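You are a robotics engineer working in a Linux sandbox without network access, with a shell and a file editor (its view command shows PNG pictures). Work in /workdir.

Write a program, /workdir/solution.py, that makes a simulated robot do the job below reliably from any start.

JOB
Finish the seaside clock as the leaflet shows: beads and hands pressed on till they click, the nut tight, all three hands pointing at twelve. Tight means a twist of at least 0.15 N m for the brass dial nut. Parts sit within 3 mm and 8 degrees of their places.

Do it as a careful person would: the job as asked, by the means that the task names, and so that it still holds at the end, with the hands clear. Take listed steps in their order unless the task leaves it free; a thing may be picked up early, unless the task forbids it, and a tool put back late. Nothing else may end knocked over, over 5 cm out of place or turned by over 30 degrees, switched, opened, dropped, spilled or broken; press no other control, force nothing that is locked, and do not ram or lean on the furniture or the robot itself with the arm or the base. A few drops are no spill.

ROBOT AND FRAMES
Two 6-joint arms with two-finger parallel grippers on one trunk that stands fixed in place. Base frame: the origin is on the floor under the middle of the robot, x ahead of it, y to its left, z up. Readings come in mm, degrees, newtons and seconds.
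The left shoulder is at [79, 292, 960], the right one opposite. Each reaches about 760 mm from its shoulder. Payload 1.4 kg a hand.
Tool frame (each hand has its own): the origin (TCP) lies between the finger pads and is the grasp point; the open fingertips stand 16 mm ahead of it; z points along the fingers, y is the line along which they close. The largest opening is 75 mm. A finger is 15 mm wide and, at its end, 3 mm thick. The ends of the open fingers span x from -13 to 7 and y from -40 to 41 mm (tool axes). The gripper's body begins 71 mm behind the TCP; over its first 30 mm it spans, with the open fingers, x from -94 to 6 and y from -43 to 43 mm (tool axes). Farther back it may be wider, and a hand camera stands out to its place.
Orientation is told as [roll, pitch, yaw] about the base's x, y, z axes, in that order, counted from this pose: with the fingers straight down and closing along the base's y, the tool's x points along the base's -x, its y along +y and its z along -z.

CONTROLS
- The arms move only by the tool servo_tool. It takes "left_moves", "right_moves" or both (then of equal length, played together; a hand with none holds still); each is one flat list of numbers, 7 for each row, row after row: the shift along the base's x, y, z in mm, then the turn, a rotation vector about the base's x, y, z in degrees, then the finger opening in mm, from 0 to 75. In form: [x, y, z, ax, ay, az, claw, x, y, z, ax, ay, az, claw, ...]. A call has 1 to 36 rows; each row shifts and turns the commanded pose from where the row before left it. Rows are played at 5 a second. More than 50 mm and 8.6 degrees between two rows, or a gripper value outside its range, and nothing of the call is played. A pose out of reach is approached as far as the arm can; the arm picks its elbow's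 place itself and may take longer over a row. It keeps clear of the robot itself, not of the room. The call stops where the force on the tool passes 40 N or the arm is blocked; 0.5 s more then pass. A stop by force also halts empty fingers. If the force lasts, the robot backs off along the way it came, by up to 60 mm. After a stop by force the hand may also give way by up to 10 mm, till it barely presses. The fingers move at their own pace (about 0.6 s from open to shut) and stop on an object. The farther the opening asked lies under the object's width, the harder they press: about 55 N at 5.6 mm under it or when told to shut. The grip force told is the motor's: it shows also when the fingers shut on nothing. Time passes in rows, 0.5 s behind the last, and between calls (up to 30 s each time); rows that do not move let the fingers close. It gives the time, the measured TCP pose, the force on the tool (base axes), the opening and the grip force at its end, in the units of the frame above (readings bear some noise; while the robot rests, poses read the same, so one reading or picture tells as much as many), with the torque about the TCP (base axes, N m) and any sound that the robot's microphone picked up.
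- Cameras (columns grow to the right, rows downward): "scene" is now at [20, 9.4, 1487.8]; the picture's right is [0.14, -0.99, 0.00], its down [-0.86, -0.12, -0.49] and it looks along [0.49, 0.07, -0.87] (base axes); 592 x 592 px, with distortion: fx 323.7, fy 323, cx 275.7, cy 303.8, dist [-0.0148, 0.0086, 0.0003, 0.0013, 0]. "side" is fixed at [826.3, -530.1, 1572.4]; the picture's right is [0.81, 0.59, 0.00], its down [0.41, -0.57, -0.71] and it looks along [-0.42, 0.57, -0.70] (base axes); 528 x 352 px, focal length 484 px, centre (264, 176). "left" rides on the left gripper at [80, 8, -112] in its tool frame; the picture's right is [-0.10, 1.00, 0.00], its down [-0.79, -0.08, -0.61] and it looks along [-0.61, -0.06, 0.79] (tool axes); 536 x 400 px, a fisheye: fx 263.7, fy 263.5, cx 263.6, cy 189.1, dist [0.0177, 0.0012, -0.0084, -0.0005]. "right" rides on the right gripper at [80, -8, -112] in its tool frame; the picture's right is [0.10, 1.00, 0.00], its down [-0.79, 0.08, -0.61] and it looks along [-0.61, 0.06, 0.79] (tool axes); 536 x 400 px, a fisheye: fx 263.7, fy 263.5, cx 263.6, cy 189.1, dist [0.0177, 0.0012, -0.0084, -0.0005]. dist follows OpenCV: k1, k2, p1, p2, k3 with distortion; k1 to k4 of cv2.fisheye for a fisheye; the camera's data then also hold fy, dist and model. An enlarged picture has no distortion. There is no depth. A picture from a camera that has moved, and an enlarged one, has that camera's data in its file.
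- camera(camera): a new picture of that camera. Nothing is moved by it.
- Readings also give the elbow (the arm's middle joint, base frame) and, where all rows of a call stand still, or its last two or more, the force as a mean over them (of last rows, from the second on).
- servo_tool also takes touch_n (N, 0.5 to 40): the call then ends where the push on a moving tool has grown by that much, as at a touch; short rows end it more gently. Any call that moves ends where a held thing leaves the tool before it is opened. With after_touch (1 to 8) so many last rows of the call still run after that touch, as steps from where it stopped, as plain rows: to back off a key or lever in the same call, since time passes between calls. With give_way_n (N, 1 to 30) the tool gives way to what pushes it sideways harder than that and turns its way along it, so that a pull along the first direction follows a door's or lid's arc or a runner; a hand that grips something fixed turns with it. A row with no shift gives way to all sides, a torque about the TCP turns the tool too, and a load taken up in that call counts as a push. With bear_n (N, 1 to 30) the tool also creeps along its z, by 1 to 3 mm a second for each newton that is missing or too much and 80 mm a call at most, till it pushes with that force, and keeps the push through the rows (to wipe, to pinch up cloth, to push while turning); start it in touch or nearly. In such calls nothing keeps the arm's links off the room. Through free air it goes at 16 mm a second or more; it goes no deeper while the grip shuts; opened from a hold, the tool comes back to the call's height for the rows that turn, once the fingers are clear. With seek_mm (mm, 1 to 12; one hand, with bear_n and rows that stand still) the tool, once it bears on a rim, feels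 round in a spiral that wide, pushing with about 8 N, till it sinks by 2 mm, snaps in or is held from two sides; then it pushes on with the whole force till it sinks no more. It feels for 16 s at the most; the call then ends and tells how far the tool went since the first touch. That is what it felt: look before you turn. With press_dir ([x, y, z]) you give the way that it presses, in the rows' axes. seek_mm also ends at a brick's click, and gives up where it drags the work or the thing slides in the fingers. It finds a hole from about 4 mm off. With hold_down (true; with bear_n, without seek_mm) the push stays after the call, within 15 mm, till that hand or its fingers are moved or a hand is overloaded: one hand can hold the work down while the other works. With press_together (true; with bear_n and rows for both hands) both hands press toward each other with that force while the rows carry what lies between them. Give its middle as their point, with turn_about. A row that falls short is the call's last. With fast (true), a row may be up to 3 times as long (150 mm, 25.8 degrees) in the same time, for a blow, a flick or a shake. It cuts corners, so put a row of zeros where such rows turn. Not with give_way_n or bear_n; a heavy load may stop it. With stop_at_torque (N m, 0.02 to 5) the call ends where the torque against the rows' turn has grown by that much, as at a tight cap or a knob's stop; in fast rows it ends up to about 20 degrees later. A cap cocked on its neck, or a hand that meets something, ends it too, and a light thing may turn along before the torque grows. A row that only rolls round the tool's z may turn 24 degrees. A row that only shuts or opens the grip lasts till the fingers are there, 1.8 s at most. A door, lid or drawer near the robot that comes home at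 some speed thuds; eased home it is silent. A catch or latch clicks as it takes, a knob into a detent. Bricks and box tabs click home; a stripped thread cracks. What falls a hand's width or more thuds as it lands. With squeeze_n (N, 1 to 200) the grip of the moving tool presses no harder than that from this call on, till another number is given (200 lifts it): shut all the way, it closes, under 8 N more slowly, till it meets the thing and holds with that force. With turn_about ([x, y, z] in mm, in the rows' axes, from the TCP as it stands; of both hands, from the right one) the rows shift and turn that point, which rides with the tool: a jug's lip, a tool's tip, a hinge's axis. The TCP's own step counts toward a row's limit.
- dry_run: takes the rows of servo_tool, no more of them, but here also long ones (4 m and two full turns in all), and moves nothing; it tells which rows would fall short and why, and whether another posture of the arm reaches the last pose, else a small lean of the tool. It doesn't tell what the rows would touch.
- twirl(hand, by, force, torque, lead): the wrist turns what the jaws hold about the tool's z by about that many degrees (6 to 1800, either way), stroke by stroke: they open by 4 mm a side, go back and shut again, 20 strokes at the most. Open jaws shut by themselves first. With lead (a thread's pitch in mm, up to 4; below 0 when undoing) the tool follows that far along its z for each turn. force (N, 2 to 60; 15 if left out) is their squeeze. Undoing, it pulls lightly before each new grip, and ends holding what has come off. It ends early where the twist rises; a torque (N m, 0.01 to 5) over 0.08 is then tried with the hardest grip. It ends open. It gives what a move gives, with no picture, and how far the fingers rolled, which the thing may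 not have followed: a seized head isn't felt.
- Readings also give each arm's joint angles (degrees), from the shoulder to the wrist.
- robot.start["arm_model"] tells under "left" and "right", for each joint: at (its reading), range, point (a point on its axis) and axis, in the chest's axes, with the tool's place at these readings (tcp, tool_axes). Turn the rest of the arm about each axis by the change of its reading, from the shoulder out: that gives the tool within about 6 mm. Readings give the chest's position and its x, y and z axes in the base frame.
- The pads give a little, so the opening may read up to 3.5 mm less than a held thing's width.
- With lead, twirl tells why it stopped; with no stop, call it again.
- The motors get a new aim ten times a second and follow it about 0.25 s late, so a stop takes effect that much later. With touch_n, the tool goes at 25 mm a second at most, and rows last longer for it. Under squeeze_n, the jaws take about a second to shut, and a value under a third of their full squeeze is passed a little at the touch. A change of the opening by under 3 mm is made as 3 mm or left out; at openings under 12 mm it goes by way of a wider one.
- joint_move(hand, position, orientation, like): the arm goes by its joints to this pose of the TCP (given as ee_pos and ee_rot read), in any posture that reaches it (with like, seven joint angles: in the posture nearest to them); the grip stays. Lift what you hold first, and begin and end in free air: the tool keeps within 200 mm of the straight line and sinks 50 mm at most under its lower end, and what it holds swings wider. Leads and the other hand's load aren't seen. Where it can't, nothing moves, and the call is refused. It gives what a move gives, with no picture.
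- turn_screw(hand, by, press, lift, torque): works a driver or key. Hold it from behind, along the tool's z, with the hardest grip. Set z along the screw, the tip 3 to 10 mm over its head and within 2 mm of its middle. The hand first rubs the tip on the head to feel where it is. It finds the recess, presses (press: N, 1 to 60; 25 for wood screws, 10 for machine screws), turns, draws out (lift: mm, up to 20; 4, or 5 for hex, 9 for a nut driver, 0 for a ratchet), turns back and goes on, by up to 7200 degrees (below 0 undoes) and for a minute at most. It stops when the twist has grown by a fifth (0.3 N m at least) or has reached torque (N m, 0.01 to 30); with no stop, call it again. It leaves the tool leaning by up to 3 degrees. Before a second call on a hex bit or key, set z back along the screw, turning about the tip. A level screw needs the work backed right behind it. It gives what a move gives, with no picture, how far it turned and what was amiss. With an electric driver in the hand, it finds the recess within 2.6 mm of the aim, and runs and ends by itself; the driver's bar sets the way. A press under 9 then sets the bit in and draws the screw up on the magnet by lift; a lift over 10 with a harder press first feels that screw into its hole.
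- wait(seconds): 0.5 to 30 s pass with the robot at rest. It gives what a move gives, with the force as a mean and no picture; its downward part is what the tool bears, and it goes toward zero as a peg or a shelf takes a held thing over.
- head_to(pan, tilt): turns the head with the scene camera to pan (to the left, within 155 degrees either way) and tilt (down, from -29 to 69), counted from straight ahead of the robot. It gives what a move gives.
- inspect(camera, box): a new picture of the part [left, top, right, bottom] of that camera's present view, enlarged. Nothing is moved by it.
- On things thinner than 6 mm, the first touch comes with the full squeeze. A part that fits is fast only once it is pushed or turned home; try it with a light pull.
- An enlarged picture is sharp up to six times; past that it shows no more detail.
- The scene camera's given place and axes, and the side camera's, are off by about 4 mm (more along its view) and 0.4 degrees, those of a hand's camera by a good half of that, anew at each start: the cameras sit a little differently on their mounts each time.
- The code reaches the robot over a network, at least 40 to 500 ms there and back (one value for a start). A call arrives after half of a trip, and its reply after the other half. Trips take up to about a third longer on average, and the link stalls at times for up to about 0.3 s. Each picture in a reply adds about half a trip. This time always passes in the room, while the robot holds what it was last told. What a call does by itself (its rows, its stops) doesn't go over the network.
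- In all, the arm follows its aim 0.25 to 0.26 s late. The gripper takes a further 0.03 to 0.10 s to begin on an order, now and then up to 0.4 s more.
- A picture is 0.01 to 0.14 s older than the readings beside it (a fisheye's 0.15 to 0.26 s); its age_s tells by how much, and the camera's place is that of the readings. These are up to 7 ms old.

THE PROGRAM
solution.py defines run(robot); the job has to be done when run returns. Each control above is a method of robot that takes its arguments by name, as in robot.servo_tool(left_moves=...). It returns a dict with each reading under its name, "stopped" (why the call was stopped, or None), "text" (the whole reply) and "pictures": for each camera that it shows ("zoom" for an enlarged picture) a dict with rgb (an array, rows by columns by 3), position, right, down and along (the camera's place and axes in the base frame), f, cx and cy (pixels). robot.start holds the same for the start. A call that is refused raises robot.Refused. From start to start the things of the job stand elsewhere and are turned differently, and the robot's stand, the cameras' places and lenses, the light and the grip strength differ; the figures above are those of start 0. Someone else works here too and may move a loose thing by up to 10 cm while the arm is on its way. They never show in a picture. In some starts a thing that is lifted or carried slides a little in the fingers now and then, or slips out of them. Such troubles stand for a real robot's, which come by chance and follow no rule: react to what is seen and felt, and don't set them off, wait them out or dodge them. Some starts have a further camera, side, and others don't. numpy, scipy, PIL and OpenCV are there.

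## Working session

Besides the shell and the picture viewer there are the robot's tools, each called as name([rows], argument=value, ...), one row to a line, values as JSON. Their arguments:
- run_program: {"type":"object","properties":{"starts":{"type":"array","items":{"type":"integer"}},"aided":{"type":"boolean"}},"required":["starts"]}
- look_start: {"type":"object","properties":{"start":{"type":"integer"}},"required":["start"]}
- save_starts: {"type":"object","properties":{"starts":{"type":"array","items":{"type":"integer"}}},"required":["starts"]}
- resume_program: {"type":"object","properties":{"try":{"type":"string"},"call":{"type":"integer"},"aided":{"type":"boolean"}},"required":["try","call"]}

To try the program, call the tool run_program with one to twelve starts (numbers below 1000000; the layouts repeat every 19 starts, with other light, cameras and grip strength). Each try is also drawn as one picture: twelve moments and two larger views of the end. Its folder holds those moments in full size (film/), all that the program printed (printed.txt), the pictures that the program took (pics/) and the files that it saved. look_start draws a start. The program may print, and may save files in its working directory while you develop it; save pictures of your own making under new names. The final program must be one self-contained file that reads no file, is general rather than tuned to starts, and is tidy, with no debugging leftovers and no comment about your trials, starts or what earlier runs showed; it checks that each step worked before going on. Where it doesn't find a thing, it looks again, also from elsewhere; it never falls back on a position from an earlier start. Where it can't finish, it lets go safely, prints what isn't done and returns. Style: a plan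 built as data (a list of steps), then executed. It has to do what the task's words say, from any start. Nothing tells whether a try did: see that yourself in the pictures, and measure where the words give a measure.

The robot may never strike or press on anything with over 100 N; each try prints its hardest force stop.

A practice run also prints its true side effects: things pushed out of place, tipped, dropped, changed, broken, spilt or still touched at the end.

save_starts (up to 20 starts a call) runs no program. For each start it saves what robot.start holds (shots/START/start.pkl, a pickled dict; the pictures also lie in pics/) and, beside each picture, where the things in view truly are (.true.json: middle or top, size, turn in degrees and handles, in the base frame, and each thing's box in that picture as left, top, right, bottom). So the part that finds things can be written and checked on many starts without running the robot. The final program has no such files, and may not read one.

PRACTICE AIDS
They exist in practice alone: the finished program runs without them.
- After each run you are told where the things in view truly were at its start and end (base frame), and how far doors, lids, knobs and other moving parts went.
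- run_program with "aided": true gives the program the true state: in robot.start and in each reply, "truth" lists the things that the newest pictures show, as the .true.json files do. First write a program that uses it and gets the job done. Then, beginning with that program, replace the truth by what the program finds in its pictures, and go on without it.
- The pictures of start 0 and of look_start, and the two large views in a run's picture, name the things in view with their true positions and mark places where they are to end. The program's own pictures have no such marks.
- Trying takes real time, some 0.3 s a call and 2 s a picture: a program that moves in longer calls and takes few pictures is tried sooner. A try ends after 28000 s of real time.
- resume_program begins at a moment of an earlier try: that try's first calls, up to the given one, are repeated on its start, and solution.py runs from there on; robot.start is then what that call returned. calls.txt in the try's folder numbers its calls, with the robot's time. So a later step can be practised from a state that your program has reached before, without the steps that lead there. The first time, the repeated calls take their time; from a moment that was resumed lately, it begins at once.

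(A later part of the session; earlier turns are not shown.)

```bash
cd /workdir && cat src/h_job.py
```

```text
# --------------------------------------------------------------------- job

# How far a part may be from where it is thought to be: mm along and degrees about x, y and z.
ON_GROUND = np.diag([4.0, 4.0, 0.25, 0.3, 0.3, 5.0])
BY_SIZE = np.diag([8.0, 8.0, 8.0, 0.3, 0.3, 5.0])
IN_HAND = np.diag([0.5, 0.5, 1.5, 2.0, 2.0, 3.0])
ON_POST = np.diag([0.15, 0.15, 3.0, 1.0, 1.0, 5.0])
NUDGES = [(0, 0), (0, 0), (0, 0), (0.9, 0), (-0.9, 0), (0, 0.8), (0, -0.8), (1.7, 0), (-1.7, 0), (0, 0)]
LIGHT_PUSH = 3.0
PUSHES = (6, 9, 12, 16, 20, 24, 28, 31)
SEATED, CLICKED = 2.4, 0.35
ASKEW = 8.0
NUT_PUSH = 10.0
# The twist asked for, and room for the wrist's own friction.
TIGHT = 0.15 + 0.1
ATTEMPTS = 8


def station(arm, outward, reach, z, tilt):
    """A tool pose on an arm's own side, at this bearing and distance from its foot."""
    heading = outward if arm.hand == "left" else -outward
    return pose([*(SHOULDER[arm.hand] + level(heading) * reach)[:2], z], attitude(heading, tilt))


class Job:
    """Carries out the steps of the plan."""

    def __init__(self, robot):
        self.link = Link(robot)
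        self.arms = [Arm(self.link, hand) for hand in HANDS]
        self.arm, self.load, self.dial, self.bench = None, None, None, None
        self.scene, self.scene_error, self.fumbled = None, None, False

    # Getting ready

    def prepare(self):
        for arm in self.arms:
            self.use(arm)
            arm.move(station(arm, 10, 240, 930, 10))
            arm.measure_mount()
        self.use(None)
        self.find_dial()
        self.bench = Bench(self.dial)
        for arm in self.arms:
            self.use(arm)
            self.calibrate()

    def use(self, arm):
        """Make this arm the working one; the other gets out of its way and out of the scene camera's."""
        if self.arm not in (None, arm):
            self.arm.travel(station(self.arm, 35, 190, 1000, 5))
        self.arm = arm

    def find_dial(self):
        for head in (None, (0, 60), (20, 55), (-20, 55), (0, 45)):
            if head:
                self.link.call("head_to", pan=head[0], tilt=head[1])
            wide = self.link.wide("scene")
            rough = spot_dial(wide)
            if rough is None:
                continue
            self.scene, view = wide.T, self.link.enlarge("scene", wide.T, rough, 115)
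            if self.dial:
                view.T = self.scene_error @ view.T
                if self.dial.follow(view, rough):
                    return
                continue
            told = view.T
            try:
                self.dial = Dial(view, rough)
            except Trouble:
                continue
            self.scene_error = view.T @ inverse(told)
            return
        raise Trouble("the dial is not to be seen")

    def calibrate(self):
        """Learn the arm's errors by sighting the dial from a fan of poses."""
        arm, side = self.arm, 1 if self.arm.hand == "left" else -1
        bearing, distance = radial(arm.hand, self.dial.centre)
        arm.claw = 75.0
        for reach, height, tilt, aside, glance in (
                (min(distance - 20, 480), 110, 15, 0, 0), (max(distance - 230, 280), 120, 25, 0, 0),
                (min(distance - 40, 430), 90, 10, 0, 25), (min(distance - 40, 420), 110, 15, 25, -25),
                (300, 110, 20, 40, -35), (325, 65, -22, 0, 0)):
            point = SHOULDER[arm.hand] + level(bearing + side * aside) * reach
            arm.move(pose([*point[:2], DIAL_Z + height], attitude(bearing + side * glance, tilt)))
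            arm.sight(self.dial, 14 if arm.sightings else 40, settled=False)
        if len(arm.sightings) < 3:
            raise Trouble(f"the {arm.hand} camera does not show the dial")

    # Looking

    def sight(self):
        if not (self.arm.sight(self.dial, 8) or self.arm.sight(self.dial, 30)):
            raise Trouble("the dial is not where it was")
        self.bench.update()

    def scene_view(self, point, radius):
        view = self.link.enlarge("scene", self.scene, apply(inverse(self.scene_error), point), radius)
        view.T = self.scene_error @ view.T
        return view

    def scene_tiles(self, xs, ys):
        self.use(None)
        points = apply(self.bench.frame, level_grid(xs, ys, 757).reshape(-1, 3))
        return [Finder(self.scene_view(point, 125), point, self.bench.ground) for point in points]

    def peer_at(self, point, kind):
        """Take in what lies round a point, with a hand's camera."""
        ways = [Way(strain(arm, self.bench, T, 60), arm, None, T) for arm in self.arms
                for heading in headings_for(arm, point, 35) for tilt in (-28, -16, -4, 8, 20, 32)
                for T in [pinned(point, np.array([-25, 0, 75]), attitude(heading, tilt))]]
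        way = cheapest(ways)
        if way.cost == np.inf:
            return
        self.use(way.arm)
        self.arm.claw = 75.0
        if self.arm.can_travel(way.goal):
            self.arm.travel(way.goal)
            finder = Finder(self.arm.look(point, 110), point, self.bench.ground)
            self.bench.note(finder.everything(90, [kind]), finder.view.eye, sure=True)

    def searches(self, kind):
        """Ever wider looks for a kind of part."""
        for ys in ((-360, -180, 0, 160, 300), (-520, 480)):
            tiles = self.scene_tiles((-125, 50), ys)
            for leaning in ([], [kind]):
                parts = [part for tile in tiles for part in tile.everything(125, leaning)]
                yield self.bench.note(parts, tiles[0].view.eye)
        doubtful = [middle_of(part) for part in self.bench.loose if part.score < SURE and part.kind.shape is kind.shape]
        sweep = level_grid((-170, -50, 70), np.arange(-420, 421, 120), 750).reshape(-1, 3)
        for point in [*doubtful, *apply(self.bench.frame, sweep)]:
            yield self.peer_at(point, kind)

    def find(self, step):
        """The handiest loose part for a step."""
        def bother(part):
            return level_distance(middle_of(part), foot) + 3 * lean_of(part) - 300 * part.score

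        foot = apply(self.dial.T, step.post.foot)
        for _ in itertools.chain([None], self.searches(step.kind)):
            parts = [part for part in self.bench.loose if part.kind is step.kind]
            if parts:
                return min(parts, key=bother)
        raise Trouble(f"no {step.kind.name} is to be seen")

    def refit(self, part, doubt, reach):
        """A part as the hand's camera shows it, near where it is thought to be."""
        hub, middle = part.kind.shape.hub, middle_of(part)
        view = self.arm.look(middle, hub.radius + reach + 4)
        coarse, fine, fits = Edges(view, middle, 3), Edges(view, middle, 8), []
        for span in (0.6, reach):
            T = coarse.search(hub, part.T, span)[1]
            ray = unit(T[:3, 3] - view.eye)
            miss, along = np.array([T[:3, 3] - part.T[:3, 3], ray]) / np.diag(doubt)[:3]
            T = fine.refine(hub, shifted(T, -ray * (miss @ along) / (along @ along)), doubt)
            fits.append(Part(part.kind, T, (coarse.score(hub, T) + fine.score(hub, T)) / 2))
        return max(fits, key=lambda fit: (fit.score * (0.4 + colour_score(view, fit.kind, fit.T))
                                          - 0.02 * np.linalg.norm(np.cross(middle_of(fit) - middle, ray))))

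    def with_blade(self, part, span):
        """A part, turned about its axis by up to span to where the hand's camera shows its blade, if it has one."""
        shape = part.kind.shape
        if shape.round:
            return part
        middle = apply(part.T, shape.blade[-1] * 0.4 * (span < 90))
        edges = Edges(self.arm.look(middle, shape.blade[-1, 0] * (0.6 + span / 300)), middle, 5)
        T = part.T
        for spins, droops in ((np.arange(-span, span, 1.0), [0]), (np.arange(-3, 3.1, 0.25), range(-4, 5, 2))):
            poses = [T @ pose([0, 0, 0], turn([0, droop, spin])) for spin in spins for droop in droops]
            T = max(poses, key=lambda T: edges.search(shape, T, 0.15)[0])
        return part._replace(T=T)

    def gauge(self, part, trust):
        """A loose part, seen anew; its apparent size also tells how high the hand truly is."""
        seen = self.refit(part, BY_SIZE, 5)
        if seen.score < SHOWS:
            raise Trouble(f"the {part.kind.name} is not where it was")
        shift = trust * np.clip(middle_of(part) - middle_of(seen), -8, 8) * UP
        self.arm.correct(shift)
        return seen._replace(T=at_height(shifted(seen.T, shift), part.kind.shape.middle, self.arm.camera[:3, 3],
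                                         middle_of(part)[2]))

    def identify(self, part, view):
        """What a close picture shows at the place of a part, or None."""
        finder, middle = Finder(view, middle_of(part), self.bench.ground), middle_of(part)
        kinds = [kind for kind in KINDS if kind.shape is part.kind.shape]
        seen = finder.recognise(middle, kinds, 16, least=SHOWS)
        if seen is None or seen.score < SURE or not lies_flat(part):
            seen = finder.recognise(middle, kinds, 16, True, least=SHOWS)
        return seen

    def examine(self, part):
        """Look closely at a loose part; gives what truly lies there, or None."""
        view = self.arm.look(middle_of(part), np.abs(part.kind.shape.hull).max() + 22)
        seen = self.identify(part, view)
        if seen is None:
            return self.bench.dismiss(part)
        self.bench.forget(part)
        self.bench.note([seen], view.eye, sure=True)
        return self.bench.rested(seen, view.eye)

    def on_post(self, step):
        """The step's part if it is on its post, or None."""
        self.sight()
        shape, seat = step.kind.shape, self.dial.T @ step.pose
        low = -5.0 if step.fastening == "screw" else 0.0
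        view = self.arm.look(seat[:3, 3], shape.radius + 12 + step.post.ledges[0] - step.seat)
        edges = Edges(view, seat[:3, 3], 3)
        poses = [shifted(seat, UP * z) for z in np.arange(low - 1, step.post.ledges[0] - step.seat + 1, 0.4)]
        T = max(poses, key=lambda T: edges.search(shape.hub, T, 0.6)[0] * (0.5 + colour_score(view, step.kind, T)))
        part = self.refit(Part(step.kind, T, 0.0), ON_POST, 1.5)
        return part if part.score > SHOWS else None

    # Handling

    @property
    def carried(self):
        return self.load._replace(T=self.arm.tool @ self.load.T)

    def check_load(self):
        """See how the part sits in the fingers by now; tells whether it shows."""
        seen = self.refit(self.carried, IN_HAND, 6)
        if self.arm.opening < 4:
            raise Trouble(f"the {seen.kind.name} has slipped from the fingers")
        if seen.score < SHOWS + 0.05:
            middle, across = middle_of(self.carried), self.arm.tool[:3, 1]
            tipped = [self.carried._replace(T=pinned(middle, middle, turn(across * angle)) @ self.carried.T)
                      for angle in (-30, -15, 15, 30)]
            best = max((self.refit(part, IN_HAND, 6) for part in tipped), key=lambda fit: fit.score)
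            seen = best if best.score > seen.score + 0.15 else seen
        if seen.score > SHOWS:
            self.load = as_held(seen, self.arm.tool)
        return seen.score > SHOWS

    def shut_on(self, part, grip):
        self.fumbled = abs(self.arm.grip(0, rows=2) + 1.5 - grip.width(part)) > 3.5
        if self.fumbled:
            raise Trouble(f"the fingers did not shut on the {part.kind.name}")

    def approach(self, part, way):
        """Bring the open fingers over a loose part; gives it as seen from there, or None if it lies otherwise."""
        self.use(way.arm)
        self.arm.claw = 2 * part.kind.shape.radius + 2.5 * FINGER_ROOM
        above = shifted(way.grip.on(part), 28 * UP)
        if not self.arm.can_travel(above, way.grip.on(part)):
            return None
        self.arm.travel(above)
        found = self.examine(part)
        return self.gauge(found, 0.9) if found and found.kind is part.kind and alike(found, part) else None

    def drag(self, part, touch):
        """Draw a part out of a tight place."""
        arm = self.arm
        arm.grip(0)
        arm.move(shifted(touch.on(part), 4 * UP), speed=6)
        arm.settle(touch.on(part), touch.point, within=1.0, height=1.5)
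        arm.sink(touch.point, 5)
        arm.press(touch.point, LIGHT_PUSH)
        arm.trace([shifted(arm.tool, share * touch.pull) for share in np.linspace(0.1, 1, 10)], touch.point, LIGHT_PUSH)
        arm.press(touch.point, 0)
        self.withdraw()
        arm.grip(60, rows=3)
        self.bench.forget(part)
        self.examine(part._replace(T=shifted(part.T, 0.6 * touch.pull)))

    def pick(self, part, grip):
        """Take up a loose part."""
        arm, found = self.arm, part
        arm.claw = grip.width(part) + FINGER_ROOM
        arm.move(shifted(grip.on(part), 16 * UP), speed=10)
        arm.move(shifted(grip.on(part), 2 * UP), speed=6)
        for _ in range(4):
            arm.settle(grip.on(part), grip.point, within=0.9, height=0.7, tries=4)
            part = self.gauge(part, 0.7)
            miss = apply(arm.tool, grip.point) - apply(grip.on(part), grip.point)
            if np.hypot(*miss[:2]) < 2 and abs(miss[2]) < 1.2:
                break
        self.shut_on(part, grip)
        self.load = as_held(self.refit(part, ON_GROUND, 3), arm.tool)
        self.bench.forget(found)
        arm.move(shifted(arm.tool, 14 * UP), speed=5)

    def let_go(self):
        self.load = None
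        self.arm.grip(min(self.arm.opening + FINGER_ROOM, 75.0), rows=2)

    def withdraw(self):
        self.arm.move(shifted(self.arm.tool, np.clip(TRAVEL_Z + 10 - self.arm.tool[2, 3], 0, 22) * UP), speed=8)

    def put_down(self, taker):
        """Lay the held part on a free spot, as nearly upright as the wrist allows."""
        arm, way = self.arm, way_to_rest(self.arm, self.bench, self.load, taker)
        if way.cost == np.inf:
            raise Trouble(f"there is no room to put the {self.load.kind.name} down")
        goal = resting(self.load, way.grip.axes, way.goal)
        arm.travel(shifted(goal, 12 * UP), higher=max(goal[2, 3] - way.goal[2] - 20, 0))
        self.check_load()
        arm.move(resting(self.load, way.grip.axes, way.goal), speed=4)
        part = self.carried
        self.let_go()
        self.withdraw()
        if part.kind.shape.round or lies_flat(part):
            self.examine(part)

    def fetch(self, step):
        """Get a part for the step into the fingers, turning it over or passing it to the other arm as needed."""
        relay_cost = 4.0
        for _ in range(14):
            part = self.find(step)
            way, taker = way_to_fetch(self.arms, self.bench, part, step, relay_cost)
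            if way.cost == np.inf or self.fumbled and not (lies_flat(part) and way.grip.pinch is None):
                way = way_to_drag(self.arms, self.bench, part)
            if way.cost == np.inf:
                self.fumbled = False
                self.bench.dismiss(part)
                continue
            part = self.approach(part, way)
            if part and isinstance(way.grip, Touch):
                self.fumbled = False
                self.drag(part, way.grip)
            elif part:
                self.pick(part, way.grip)
                if way.goal is not None:
                    return
                self.put_down(taker)
                relay_cost *= 2
        raise Trouble(f"the {step.kind.name} cannot be got into a grip that fits")

    def thread(self, step):
        """Lower the held part over its post, down to its seat or till it clicks, and let go of it."""
        arm, way = self.arm, way_to_seat(self.arm, self.bench, self.load, step)
        if way.cost == np.inf:
            raise Trouble(f"{step.post.name} is out of reach in this grip")
        ledges = np.array([z - step.seat for z in step.post.ledges if z > step.seat + 2])
        ledge = ledges[0]

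        def over(offset):
            return shifted(self.dial.T @ way.goal @ inverse(self.load.T), offset)

        arm.travel(over(UP * (ledge + 14)))
        self.sight()
        shows = self.check_load()
        self.load = as_held(self.with_blade(self.carried, 30), arm.tool)
        if not shows or np.inf in (way_to_seat(arm, self.bench, self.load, step).cost,
                                   strain(arm, self.bench, over(4 * UP), 2 * step.kind.shape.radius)):
            raise Trouble(f"the {step.kind.name} has shifted in the fingers")
        for nudge in NUDGES:
            point = self.load.T[:3, 3]
            slant = arm.sinking(point)[0]
            hover = UP * ledge - 2.5 * slant + turn([0, 0, tool_heading(arm.hand, arm.tool)]) @ [*nudge, 0]
            arm.settle(over(hover), point, within=1.0, height=1.0, slant=slant, tries=4)
            self.sight()
            arm.settle(over(hover), point, within=0.35, height=1.2, slant=slant)
            arm.sink(point, 6.5)
            if ledge > 6.5:
                arm.drive(arm.joints_to(over(0 * UP))[0] - arm.links, speed=3, touching=True)
            arm.press(point, LIGHT_PUSH)
            self.sight()
            self.check_load()
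            height = step.gap(self.carried)
            down = height < max(0.5 * ledges[-1], 2.6)
            if step.fastening == "click":
                for force in itertools.takewhile(lambda _: down and not self.clicked, PUSHES):
                    arm.press(point, force)
                down = self.clicked
            arm.press(point, 0)
            if down:
                return self.let_go()
            ledge, T = ledges[np.argmin(np.abs(ledges - height))], self.carried.T
            rests = at_height(T, np.zeros(3), arm.camera[:3, 3], T[2, 3] + ledge - height)
            self.load = as_held(self.load._replace(T=rests), arm.tool)
            arm.move(shifted(arm.tool, 3 * UP), speed=3)
        raise Trouble(f"the {step.kind.name} does not go over {step.post.name}")

    # Making fast

    @property
    def clicked(self):
        return "snap" in self.link.heard

    def seated(self, step):
        """The step's part, once it is seen or heard to be on its seat."""
        part = self.on_post(step)
        if part and step.gap(part) < SEATED:
            return part
        if not self.clicked:
            raise Trouble(f"the {step.kind.name} does not sit on {step.post.name}")
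        return Part(step.kind, self.dial.T @ step.pose, 0.0)

    def take_again(self, part, grip):
        """Shut the fingers on a part that is on its post; gives the part as they hold it."""
        if not any(self.arm.settle(grip.on(part), grip.point, within=slack, height=0.8 * slack, tries=6)
                   for slack in (1.0, 1.2, 1.5)):
            raise Trouble(f"the fingers do not get round the {part.kind.name}")
        self.shut_on(part, grip)
        return as_held(part, self.arm.tool)

    def turned(self, angles):
        """The tool's pose, turned clockwise about the arbor by each of these angles."""
        axis = self.dial.centre
        return [pinned(axis, axis, turn([0, 0, -angle])) @ self.arm.tool for angle in angles]

    def stroke(self, point, sweep):
        """Turn the held nut by this angle or till it is tight; gives the greatest twist that it took."""
        arm, first = self.arm, tool_heading(self.arm.hand, self.arm.tool)
        poses, twist = self.turned(np.arange(3, sweep + 1, 3)), 0.0
        arm.press(point, NUT_PUSH)
        try:
            arm.trace(poses, point, NUT_PUSH, stop_at_torque=TIGHT)
        except Stopped:
            self.sight()
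            poses = self.turned(np.arange(2, min(sweep - first + tool_heading(arm.hand, arm.tool), 50), 2))
            arm.press(point, NUT_PUSH)
            for T in itertools.takewhile(lambda _: twist < TIGHT + 0.1, poses):
                arm.trace([T], point, NUT_PUSH)
                twist = max(twist, arm.reading("wrist_torque")[2])
        arm.press(point, 0)
        self.let_go()
        return twist

    def screw(self, step):
        """Turn the nut down onto the collar, stroke by stroke, till it is tight."""
        part = self.seated(step)
        _, arm, grip, sweep = widest_stroke(self.arms, self.bench, part)
        self.use(arm)
        arm.claw = grip.width(part) + FINGER_ROOM
        arm.travel(shifted(grip.on(part), 4 * UP))
        for _ in range(3600 // sweep):
            twist = self.stroke(self.take_again(self.seated(step), grip).T[:3, 3], sweep)
            if twist > TIGHT and self.seated(step).T[2, 3] < DIAL_Z + COLLAR.shape.height + 0.8:
                return
            headings = np.linspace(tool_heading(arm.hand, arm.tool), grip.heading, 12)
            arm.trace([shifted(grip._replace(heading=heading).on(part), 2 * UP) for heading in headings])
        raise Trouble("the nut does not get tight")

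    # Whole steps

    def resume(self, step):
        """Seat a part that an earlier attempt left on its post; tells whether there is one."""
        part = Part(step.kind, self.dial.T @ step.pose, 0.0)
        for height in (step.post.ledges[0] - step.seat + 14, 12):
            way = way_to_reach(self.arms, self.bench, part)
            self.use(way.arm)
            self.arm.claw = 75.0
            self.arm.travel(shifted(way.grip.on(part), UP * height))
            part = self.on_post(step)
            if self.clicked or part is None or step.gap(part) < (CLICKED if step.fastening == "click" else SEATED):
                return self.clicked or part is not None
            part = self.with_blade(part, 180)
        self.arm.claw = way.grip.width(part) + FINGER_ROOM
        self.load = self.take_again(part, way.grip)
        self.withdraw()
        self.thread(step)
        return True

    def carry_out(self, step, again):
        """Do a step of the plan; gives the part in the dial's frame, as it is seen afterward."""
        if not (again and self.resume(step)):
            self.link.heard = ""
            self.fetch(step)
            self.thread(step)
        if step.fastening == "screw":
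            self.screw(step)
        self.withdraw()
        if not step.kind.shape.round:
            self.arm.grip(72, rows=3)
        part = as_held(self.with_blade(self.seated(step), 40), self.dial.T)
        self.bench.fitted.append(part)
        self.bench.update()
        return part

    def recover(self):
        """Get the working hand clear and empty, and look at the bench anew."""
        arm = self.arm
        if arm and self.bench:
            if self.clicked or not self.load or arm.opening < 4:
                self.let_go()
            self.withdraw()
        if self.bench:
            self.use(None)
            self.find_dial()
            self.bench.empty_spots.clear()
            next(self.searches(None))
        if self.load:
            self.use(arm)
            self.put_down(arm)

    def persist(self, action):
        """Do something, and again after setting things right where it goes wrong."""
        for attempt in range(ATTEMPTS):
            try:
                if attempt:
                    self.recover()
                return action(attempt > 0)
            except Trouble:
                if attempt == ATTEMPTS - 1:
                    raise


def run(robot):
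    job, undone = Job(robot), list(PLAN)
    try:
        job.persist(lambda _: job.prepare())
        for step in PLAN:
            part = job.persist(lambda again: job.carry_out(step, again))
            if step.kind.shape.round or abs(heading_of(part.T[:, 0])) < ASKEW:
                undone = [other for other in undone if other is not step]
        job.persist(lambda _: job.use(None))
    except Trouble as trouble:
        print(f"Stopped: {trouble}.")
        with suppress(Trouble):
            job.recover()
            job.use(None)
    print(f"Not done: {'; '.join(map(str, undone))}." if undone else "The clock is finished.")
```

```bash
cd /workdir && cat src/a_geom.py src/b_view.py src/c_edges.py
```

```text
"""Finishes the seaside clock: beads, collar, nut and hands, in the order of the leaflet."""
import itertools
from collections import namedtuple
from contextlib import suppress
from functools import lru_cache

import cv2
import numpy as np
from scipy import ndimage
from scipy.optimize import least_squares
from scipy.spatial.transform import Rotation

UP = np.array([0.0, 0.0, 1.0])
TOOL_DOWN = np.diag([-1.0, 1.0, -1.0])
HANDS = ("left", "right")


class Trouble(Exception):
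    """A step went otherwise than planned."""


class Stopped(Trouble):
    """The robot ended a move early."""


# ---------------------------------------------------------------- geometry

def turn(vector):
    """Rotation matrix of a rotation vector in degrees."""
    return Rotation.from_rotvec(np.radians(vector)).as_matrix()


def turn_vector(matrix):
    return np.degrees(Rotation.from_matrix(matrix).as_rotvec())


def unit(v):
    return np.asarray(v, float) / max(np.linalg.norm(v), 1e-9)


def wrap(angle):
    return (angle + 180.0) % 360.0 - 180.0


def heading_of(v):
    return float(np.degrees(np.arctan2(v[1], v[0])))


def level(heading):
    return np.array([np.cos(np.radians(heading)), np.sin(np.radians(heading)), 0.0])


def angle_between(a, b):
    return float(np.degrees(np.arccos(np.clip(unit(a) @ unit(b), -1, 1))))


def attitude(heading, tilt):
    """Tool axes with the fingers leaning from straight down by tilt toward heading."""
    return turn([0, 0, heading]) @ turn([0, -tilt, 0]) @ TOOL_DOWN


def swing(a, b):
    """The shortest turn that brings one direction onto another."""
    return turn(unit(np.cross(a, b) + [1e-6, 0, 0]) * angle_between(a, b))


def circle(count):
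    angles = np.arange(count) * 2 * np.pi / count
    return np.stack([np.cos(angles), np.sin(angles), 0 * angles], -1)


def level_distance(a, b):
    return np.linalg.norm((np.asarray(a) - b)[..., :2], axis=-1)


def level_grid(xs, ys, z):
    X, Y = np.meshgrid(xs, ys, indexing="ij")
    return np.stack([X, Y, np.full(X.shape, float(z))], -1)


def pose(position, axes=np.eye(3)):
    T = np.eye(4)
    T[:3, :3], T[:3, 3] = axes, position
    return T


def pinned(point, local, axes):
    """The pose with these axes whose local point lies at the given one."""
    return pose(point - axes @ local, axes)


def inverse(T):
    return pose(-T[:3, :3].T @ T[:3, 3], T[:3, :3].T)


def apply(T, points):
    return np.asarray(points, float) @ T[:3, :3].T + T[:3, 3]


def shifted(T, shift):
    return pose(T[:3, 3] + shift, T[:3, :3])


def difference(goal, now):
    """Shift and rotation vector that lead from one pose to another."""
    return np.r_[goal[:3, 3] - now[:3, 3], turn_vector(goal[:3, :3] @ now[:3, :3].T)]


def stepped(T, step):
    return pose(T[:3, 3] + step[:3], turn(step[3:]) @ T[:3, :3])


# -------------------------------------------------------------- kinematics

SHOULDER = {"left": np.array([60.0, 300.0, 960.0]), "right": np.array([60.0, -300.0, 960.0])}
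LINKS = np.array([[0, 0, 0], [20, 0, 0], [0, 0, 264], [245, 0, 60], [0, 0, -74], [0, 0, 0]], float)
JOINT_AXES = np.array([[0, 0, 1], [0, 1, 0], [0, 1, 0], [0, 1, 0], [1, 0, 0], [0, 0, 1]], float)
JOINT_ZERO = np.array([0, 0, 90, 90, 0, 0], float)
JOINT_LOW = np.array([-148, -88, 2, -88, -88, -118], float)
JOINT_HIGH = np.array([148, 118, 175, 88, 88, 118], float)
FLANGE = pose([-44, 0, -166.3], TOOL_DOWN)


def chain(hand, q):
    """Frames of the six joints and of the tool."""
    T, frames = pose(SHOULDER[hand]), []
    for link, R in zip(LINKS, turn(JOINT_AXES * (q - JOINT_ZERO)[:, None])):
        T = T @ pose(link, R)
        frames.append(T)
    return frames + [T @ FLANGE]


def forward(hand, q):
    return chain(hand, q)[-1]


def joints_for(hand, T):
    """Elbow-up joint angles for a tool pose, and by how many mm the arm is longer than needed."""
    wrist = T @ inverse(FLANGE)
    centre = wrist[:3, 3] - SHOULDER[hand]
    yaw = heading_of(centre)
    back = turn([0, 0, -yaw])
    centre, R = back @ centre, back @ wrist[:3, :3]
    pitch = np.arctan2(R[0, 2], R[2, 2])
    side = -np.arcsin(np.clip(R[1, 2], -1, 1))
    roll = np.arctan2(R[1, 0], R[1, 1])
    x = centre[0] - LINKS[4, 2] * np.sin(pitch) - LINKS[1, 0]
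    z = centre[2] - LINKS[4, 2] * np.cos(pitch)
    upper, fore, span = LINKS[2, 2], np.linalg.norm(LINKS[3]), np.hypot(x, z)
    bend = np.arccos(np.clip((span ** 2 - upper ** 2 - fore ** 2) / (2 * upper * fore), -1, 1))
    shoulder = np.arctan2(x, z) - np.arctan2(fore * np.sin(bend), upper + fore * np.cos(bend))
    elbow = bend - np.arctan2(LINKS[3, 0], LINKS[3, 2])
    q = np.degrees([0, shoulder, elbow, pitch - shoulder - elbow, side, roll]) + JOINT_ZERO
    q[0] = yaw
    return q, upper + fore - span


def radial(hand, point):
    """Heading and level distance of a point from an arm's foot."""
    d = np.asarray(point)[:2] - SHOULDER[hand][:2]
    return heading_of(d), float(np.linalg.norm(d))


# ---------------------------------------------------------------- pictures

class View:
    """A picture with its lens, its camera's pose and the outlines of what is known to block the view."""

    def __init__(self, picture):
        self.rgb = np.asarray(picture["rgb"])[..., :3]
        axes = np.array([picture["right"], picture["down"], picture["along"]], float).T
        self.T = pose(picture["position"], Rotation.from_matrix(axes).as_matrix())
        self.f = np.array([picture["f"], picture.get("fy", picture["f"])], float)
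        self.centre = np.array([picture["cx"], picture["cy"]], float)
        self.model = picture.get("model") if picture.get("dist") is not None else None
        self.dist = np.asarray(picture["dist"], float) if self.model else None
        self.blinds = []

    @property
    def eye(self):
        return self.T[:3, 3]

    def project(self, points, T=None):
        T = self.T if T is None else T
        X = (np.asarray(points, float) - T[:3, 3]) @ T[:3, :3]
        if self.model == "fisheye":
            r = np.maximum(np.hypot(X[..., 0], X[..., 1]), 1e-9)
            a = np.arctan2(r, X[..., 2])
            xy = X[..., :2] * (a * np.polyval(np.r_[self.dist[3::-1], 1], a * a) / r)[..., None]
        else:
            xy = X[..., :2] / np.maximum(X[..., 2:], 1e-3)
            if self.model:
                k1, k2, p1, p2, k3 = self.dist[:5]
                x, y = xy[..., 0], xy[..., 1]
                r2 = np.minimum(x * x + y * y, 4.0)
                gain = 1 + r2 * (k1 + r2 * (k2 + r2 * k3))
                xy = np.stack([x * gain + 2 * p1 * x * y + p2 * (r2 + 2 * x * x),
                               y * gain + p1 * (r2 + 2 * y * y) + 2 * p2 * x * y], -1)
        return xy * self.f + self.centre - 0.5

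    def inside(self, uv, margin=0):
        h, w = self.rgb.shape[:2]
        return ((uv[..., 0] >= margin) & (uv[..., 0] <= w - 1 - margin)
                & (uv[..., 1] >= margin) & (uv[..., 1] <= h - 1 - margin))

    def on_level(self, uv, z):
        """Where pixels of an enlarged picture meet the level plane at height z."""
        xy = (np.asarray(uv, float) + 0.5 - self.centre) / self.f
        rays = np.concatenate([xy, np.ones_like(xy[..., :1])], -1) @ self.T[:3, :3].T
        return self.eye + rays * (z - self.eye[2]) / rays[..., 2:]

    def sample(self, points, image=None, T=None):
        """The picture's values at a two-dimensional array of points in space."""
        uv = self.project(points, T).astype(np.float32)
        image = self.rgb if image is None else image
        return cv2.remap(image, uv[..., 0], uv[..., 1], cv2.INTER_LINEAR, borderMode=cv2.BORDER_REPLICATE)


def blur(image, sigma):
    return cv2.GaussianBlur(np.asarray(image, np.float32), (0, 0), sigma)


# ------------------------------------------------------------------- edges

class Shape:
    """A round part in its own frame: origin in the middle of its underside, z up its axis, x along its blade."""

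    BLADE_Z = 1.0

    def __init__(self, radius, height, bore=0.0, through=True, seam=0.0, chamfer=0.0, dome=0.0, blade=()):
        self.radius, self.height, self.bore, self.through = radius, height, bore, through
        self.seam, self.chamfer, self.middle = seam, chamfer, UP * height / 2
        self.blade = np.array([(*corner, self.BLADE_Z) for corner in blade]).reshape(-1, 3)
        self.round, self.reversible = not blade, through and not blade
        self.hub = self if self.round else Shape(radius, height, bore, through, seam, chamfer)
        rim = circle(12) * radius
        self.hull = np.vstack([rim, rim + UP * height, 0.6 * rim + UP * (height + dome), self.blade])

    def drop(self, axes):
        """How far the lowest point lies under the middle."""
        return -((self.hull - self.middle) @ axes[2]).min()

    def marks(self, T, eye):
        """Points that an eye sees: on the wall, on the face's rim and nearer its middle."""
        e, ring = unit(apply(inverse(T), eye)), circle(20)
        wall = ring[ring @ e > 0.2] * self.radius
        face, z = ring[:len(ring) * (abs(e[2]) > 0.2)], UP * self.height * (e[2] > 0)
        groups = (np.vstack([wall + 0.6 * self.middle, wall + 1.4 * self.middle]),
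                  face * 0.87 * self.radius + z, face * max(0.47 * self.radius, self.bore + 1.1) + z)
        return [apply(T, points) for points in groups]

    def edges(self, T, eye, count=48):
        """Points on the edges that an eye sees, and the edges' directions there."""
        e = apply(inverse(T), eye)
        ring = circle(count)
        around = np.cross(UP, ring)
        facing, sparse = ring @ e > self.radius, np.arange(count) % 3 == 0
        above, below = e[2] > self.height, e[2] < 0
        circles = [(self.radius, 0.0, facing | below),
                   (self.radius, self.height - self.chamfer, facing | above),
                   (self.radius - self.chamfer, self.height, np.full(count, above and self.chamfer > 0)),
                   (self.radius, self.seam, facing & sparse & (self.seam > 0)),
                   (self.bore, 0.0, sparse & (below and self.bore > 0)),
                   (self.bore, self.height, sparse & (above and self.bore > 0 and self.through))]
        points = [ring[seen] * radius + z * UP for radius, z, seen in circles]
        ways = [around[seen] for _, _, seen in circles]
        off_axis = np.hypot(e[0], e[1])
        if off_axis > self.radius:
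            spread = np.degrees(np.arccos(self.radius / off_axis))
            steps = int(count / 6 * self.height / self.radius * off_axis / np.linalg.norm(e))
            for side in (-1, 1):
                rise = (np.arange(steps) + 0.5)[:, None] / max(steps, 1) * self.height * UP
                points.append(level(heading_of(e) + side * spread) * self.radius + rise)
                ways.append(np.tile(UP, (steps, 1)))
        for side in (-1, 1):
            corners = self.blade * [1, side, 1]
            for a, b in zip(corners, corners[1:]):
                line = np.linspace(a, b, int(np.linalg.norm(b - a) / 2.5) + 3)[1:-1]
                on_top = line + (e - line) * (self.height - self.BLADE_Z) / max(e[2] - self.BLADE_Z, 1.0)
                line = line[np.hypot(on_top[:, 0], on_top[:, 1]) > self.radius + 0.5]
                points.append(line)
                ways.append(np.tile(unit(b - a), (len(line), 1)))
        return apply(T, np.concatenate(points)), np.concatenate(ways) @ T[:3, :3].T


class Edges:
    """The colour edges of an enlarged picture, scaled to a given number of pixels for each mm at a point."""

    def __init__(self, view, point, density):
        self.view = view
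        self.scale = min(1.0, density * np.linalg.norm(point - view.eye) / view.f[0])
        self.density = self.scale * view.f[0] / np.linalg.norm(point - view.eye)
        size = int(round(view.rgb.shape[1] * self.scale)), int(round(view.rgb.shape[0] * self.scale))
        self.scale = np.array(size) / view.rgb.shape[1::-1]
        image = blur(cv2.resize(np.sqrt(view.rgb.astype(np.float32) + 8), size, interpolation=cv2.INTER_AREA), 0.8)
        gx, gy = cv2.Sobel(image, -1, 1, 0), cv2.Sobel(image, -1, 0, 1)
        self.tensor = np.stack([(gx * gx).sum(-1), (gx * gy).sum(-1), (gy * gy).sum(-1)], -1)
        self.grain = 2.5 * np.median(self.tensor[..., 0] + self.tensor[..., 2]) + 0.25
        self.open = np.ones(self.tensor.shape[:2], np.float32)
        for outline in view.blinds:
            cv2.fillConvexPoly(self.open, cv2.convexHull(np.rint(outline * self.scale).astype(np.int32)), 0.0)
        self.tensor *= self.open[..., None]
        self.maps = None

    def pixels(self, points):
        return (self.view.project(points) + 0.5) * self.scale - 0.5

    def normals(self, points, ways):
        uv = self.pixels(points)
        along = self.pixels(points + 0.1 * ways) - uv
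        return uv, along[:, ::-1] * [1, -1] / (np.linalg.norm(along, axis=1, keepdims=True) + 1e-9)

    def strength(self, tensor, nx, ny):
        """How well the edges agree with a direction across them: 1 at best, 0 by chance."""
        across = tensor[..., 0] * nx * nx + 2 * tensor[..., 1] * nx * ny + tensor[..., 2] * ny * ny
        whole = tensor[..., 0] + tensor[..., 2]
        return ((across / (whole + 1e-6)) ** 4 - 0.27) / 0.73 * whole / (whole + self.grain)

    @staticmethod
    def read(image, uv):
        uv = uv.astype(np.float32)
        return cv2.remap(image, uv[..., 0], uv[..., 1], cv2.INTER_LINEAR, borderMode=cv2.BORDER_CONSTANT)

    def along(self, points, ways):
        """How well an edge shows along a line."""
        uv, n = self.normals(points, ways)
        return self.strength(self.read(self.tensor, uv[None])[0], *n.T).mean()

    def score(self, shape, T):
        """How well a part's edges show, in the direction in which they show least."""
        uv, n = self.normals(*shape.edges(T, self.view.eye))
        due = (n.T * np.maximum(self.read(self.open, uv[None])[0], 0.1)) @ n
        shown = (n.T * self.strength(self.read(self.tensor, uv[None])[0], *n.T)) @ n
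        return float(np.linalg.eigvals(np.linalg.solve(due + 0.5 * np.eye(2), shown)).real.min())

    def search(self, shape, T, reach):
        """The best place for a part within reach of T, moved across the line of sight: its score and pose."""
        if self.maps is None:
            angles = np.arange(12) * np.pi / 12
            self.maps = [blur(self.strength(self.tensor, np.cos(a), np.sin(a)), 0.7) for a in angles]
        uv, n = self.normals(*shape.edges(T, self.view.eye))
        bins = np.rint(np.arctan2(n[:, 1], n[:, 0]) * 12 / np.pi).astype(int) % 12
        span = int(reach * self.density) + 1
        total = np.zeros((2 * span + 1,) * 2, np.float32)
        shares = np.sum(n @ np.linalg.inv(n.T @ n + 0.5 * np.eye(2)) * n, 1).astype(np.float32) / 2
        for (u, v), k, share in zip(np.rint(uv).astype(int) - span, bins, shares):
            block = share * self.maps[k][max(v, 0):max(v + 2 * span + 1, 0), max(u, 0):max(u + 2 * span + 1, 0)]
            total[max(-v, 0):max(-v, 0) + block.shape[0], max(-u, 0):max(-u, 0) + block.shape[1]] += block
        v, u = np.unravel_index(np.argmax(total), total.shape)
        depth = (T[:3, 3] - self.view.eye) @ self.view.T[:3, 2]
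        shift = self.view.T[:3, :2] @ ((np.array([u, v]) - span) / self.scale / self.view.f * depth)
        return float(total[v, u]), shifted(T, shift)

    def refine(self, shape, T, doubt, widths=(1.0, 0.7, 0.5, 0.35, 0.25, 0.2)):
        """Fit a part's edges. doubt maps six free numbers of spread one to its shift and turn."""
        start, x = T, np.zeros(doubt.shape[1])
        centre = pose(shape.middle)

        def placed(x):
            return stepped(start @ centre, doubt @ x) @ inverse(centre)

        for width in widths:
            T = placed(x)
            points, ways = shape.edges(T, self.view.eye, 96)
            uv, n = self.normals(points, ways)
            sigma = max(width * self.density, 1.0)
            t = np.linspace(-2.5, 2.5, 31) * sigma
            tensor = self.read(self.tensor, uv[:, None] + n[:, None] * t[:, None])
            fit = np.maximum(self.strength(tensor, n[:, :1], n[:, 1:]), 0)
            weight = fit ** 2 * np.sqrt(tensor[..., 0] + tensor[..., 2]) * np.exp(-0.5 * (t / sigma) ** 2)
            offset = (weight * t).sum(1) / (weight.sum(1) + 1e-9)
            trust = (fit * weight).sum(1) / (weight.sum(1) + 1e-9) / (1 + (offset / sigma) ** 2)
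            local = apply(inverse(T), points)
            J = np.stack([((self.pixels(apply(placed(x + 0.01 * e), local)) - uv) * n).sum(1) / 0.01
                          for e in np.eye(len(x))], -1)
            weighted = J.T * trust / (0.4 * self.density) ** 2
            x = x + np.linalg.solve(weighted @ J + np.eye(len(x)), weighted @ (1.2 * offset) - x)
        return placed(x)
```

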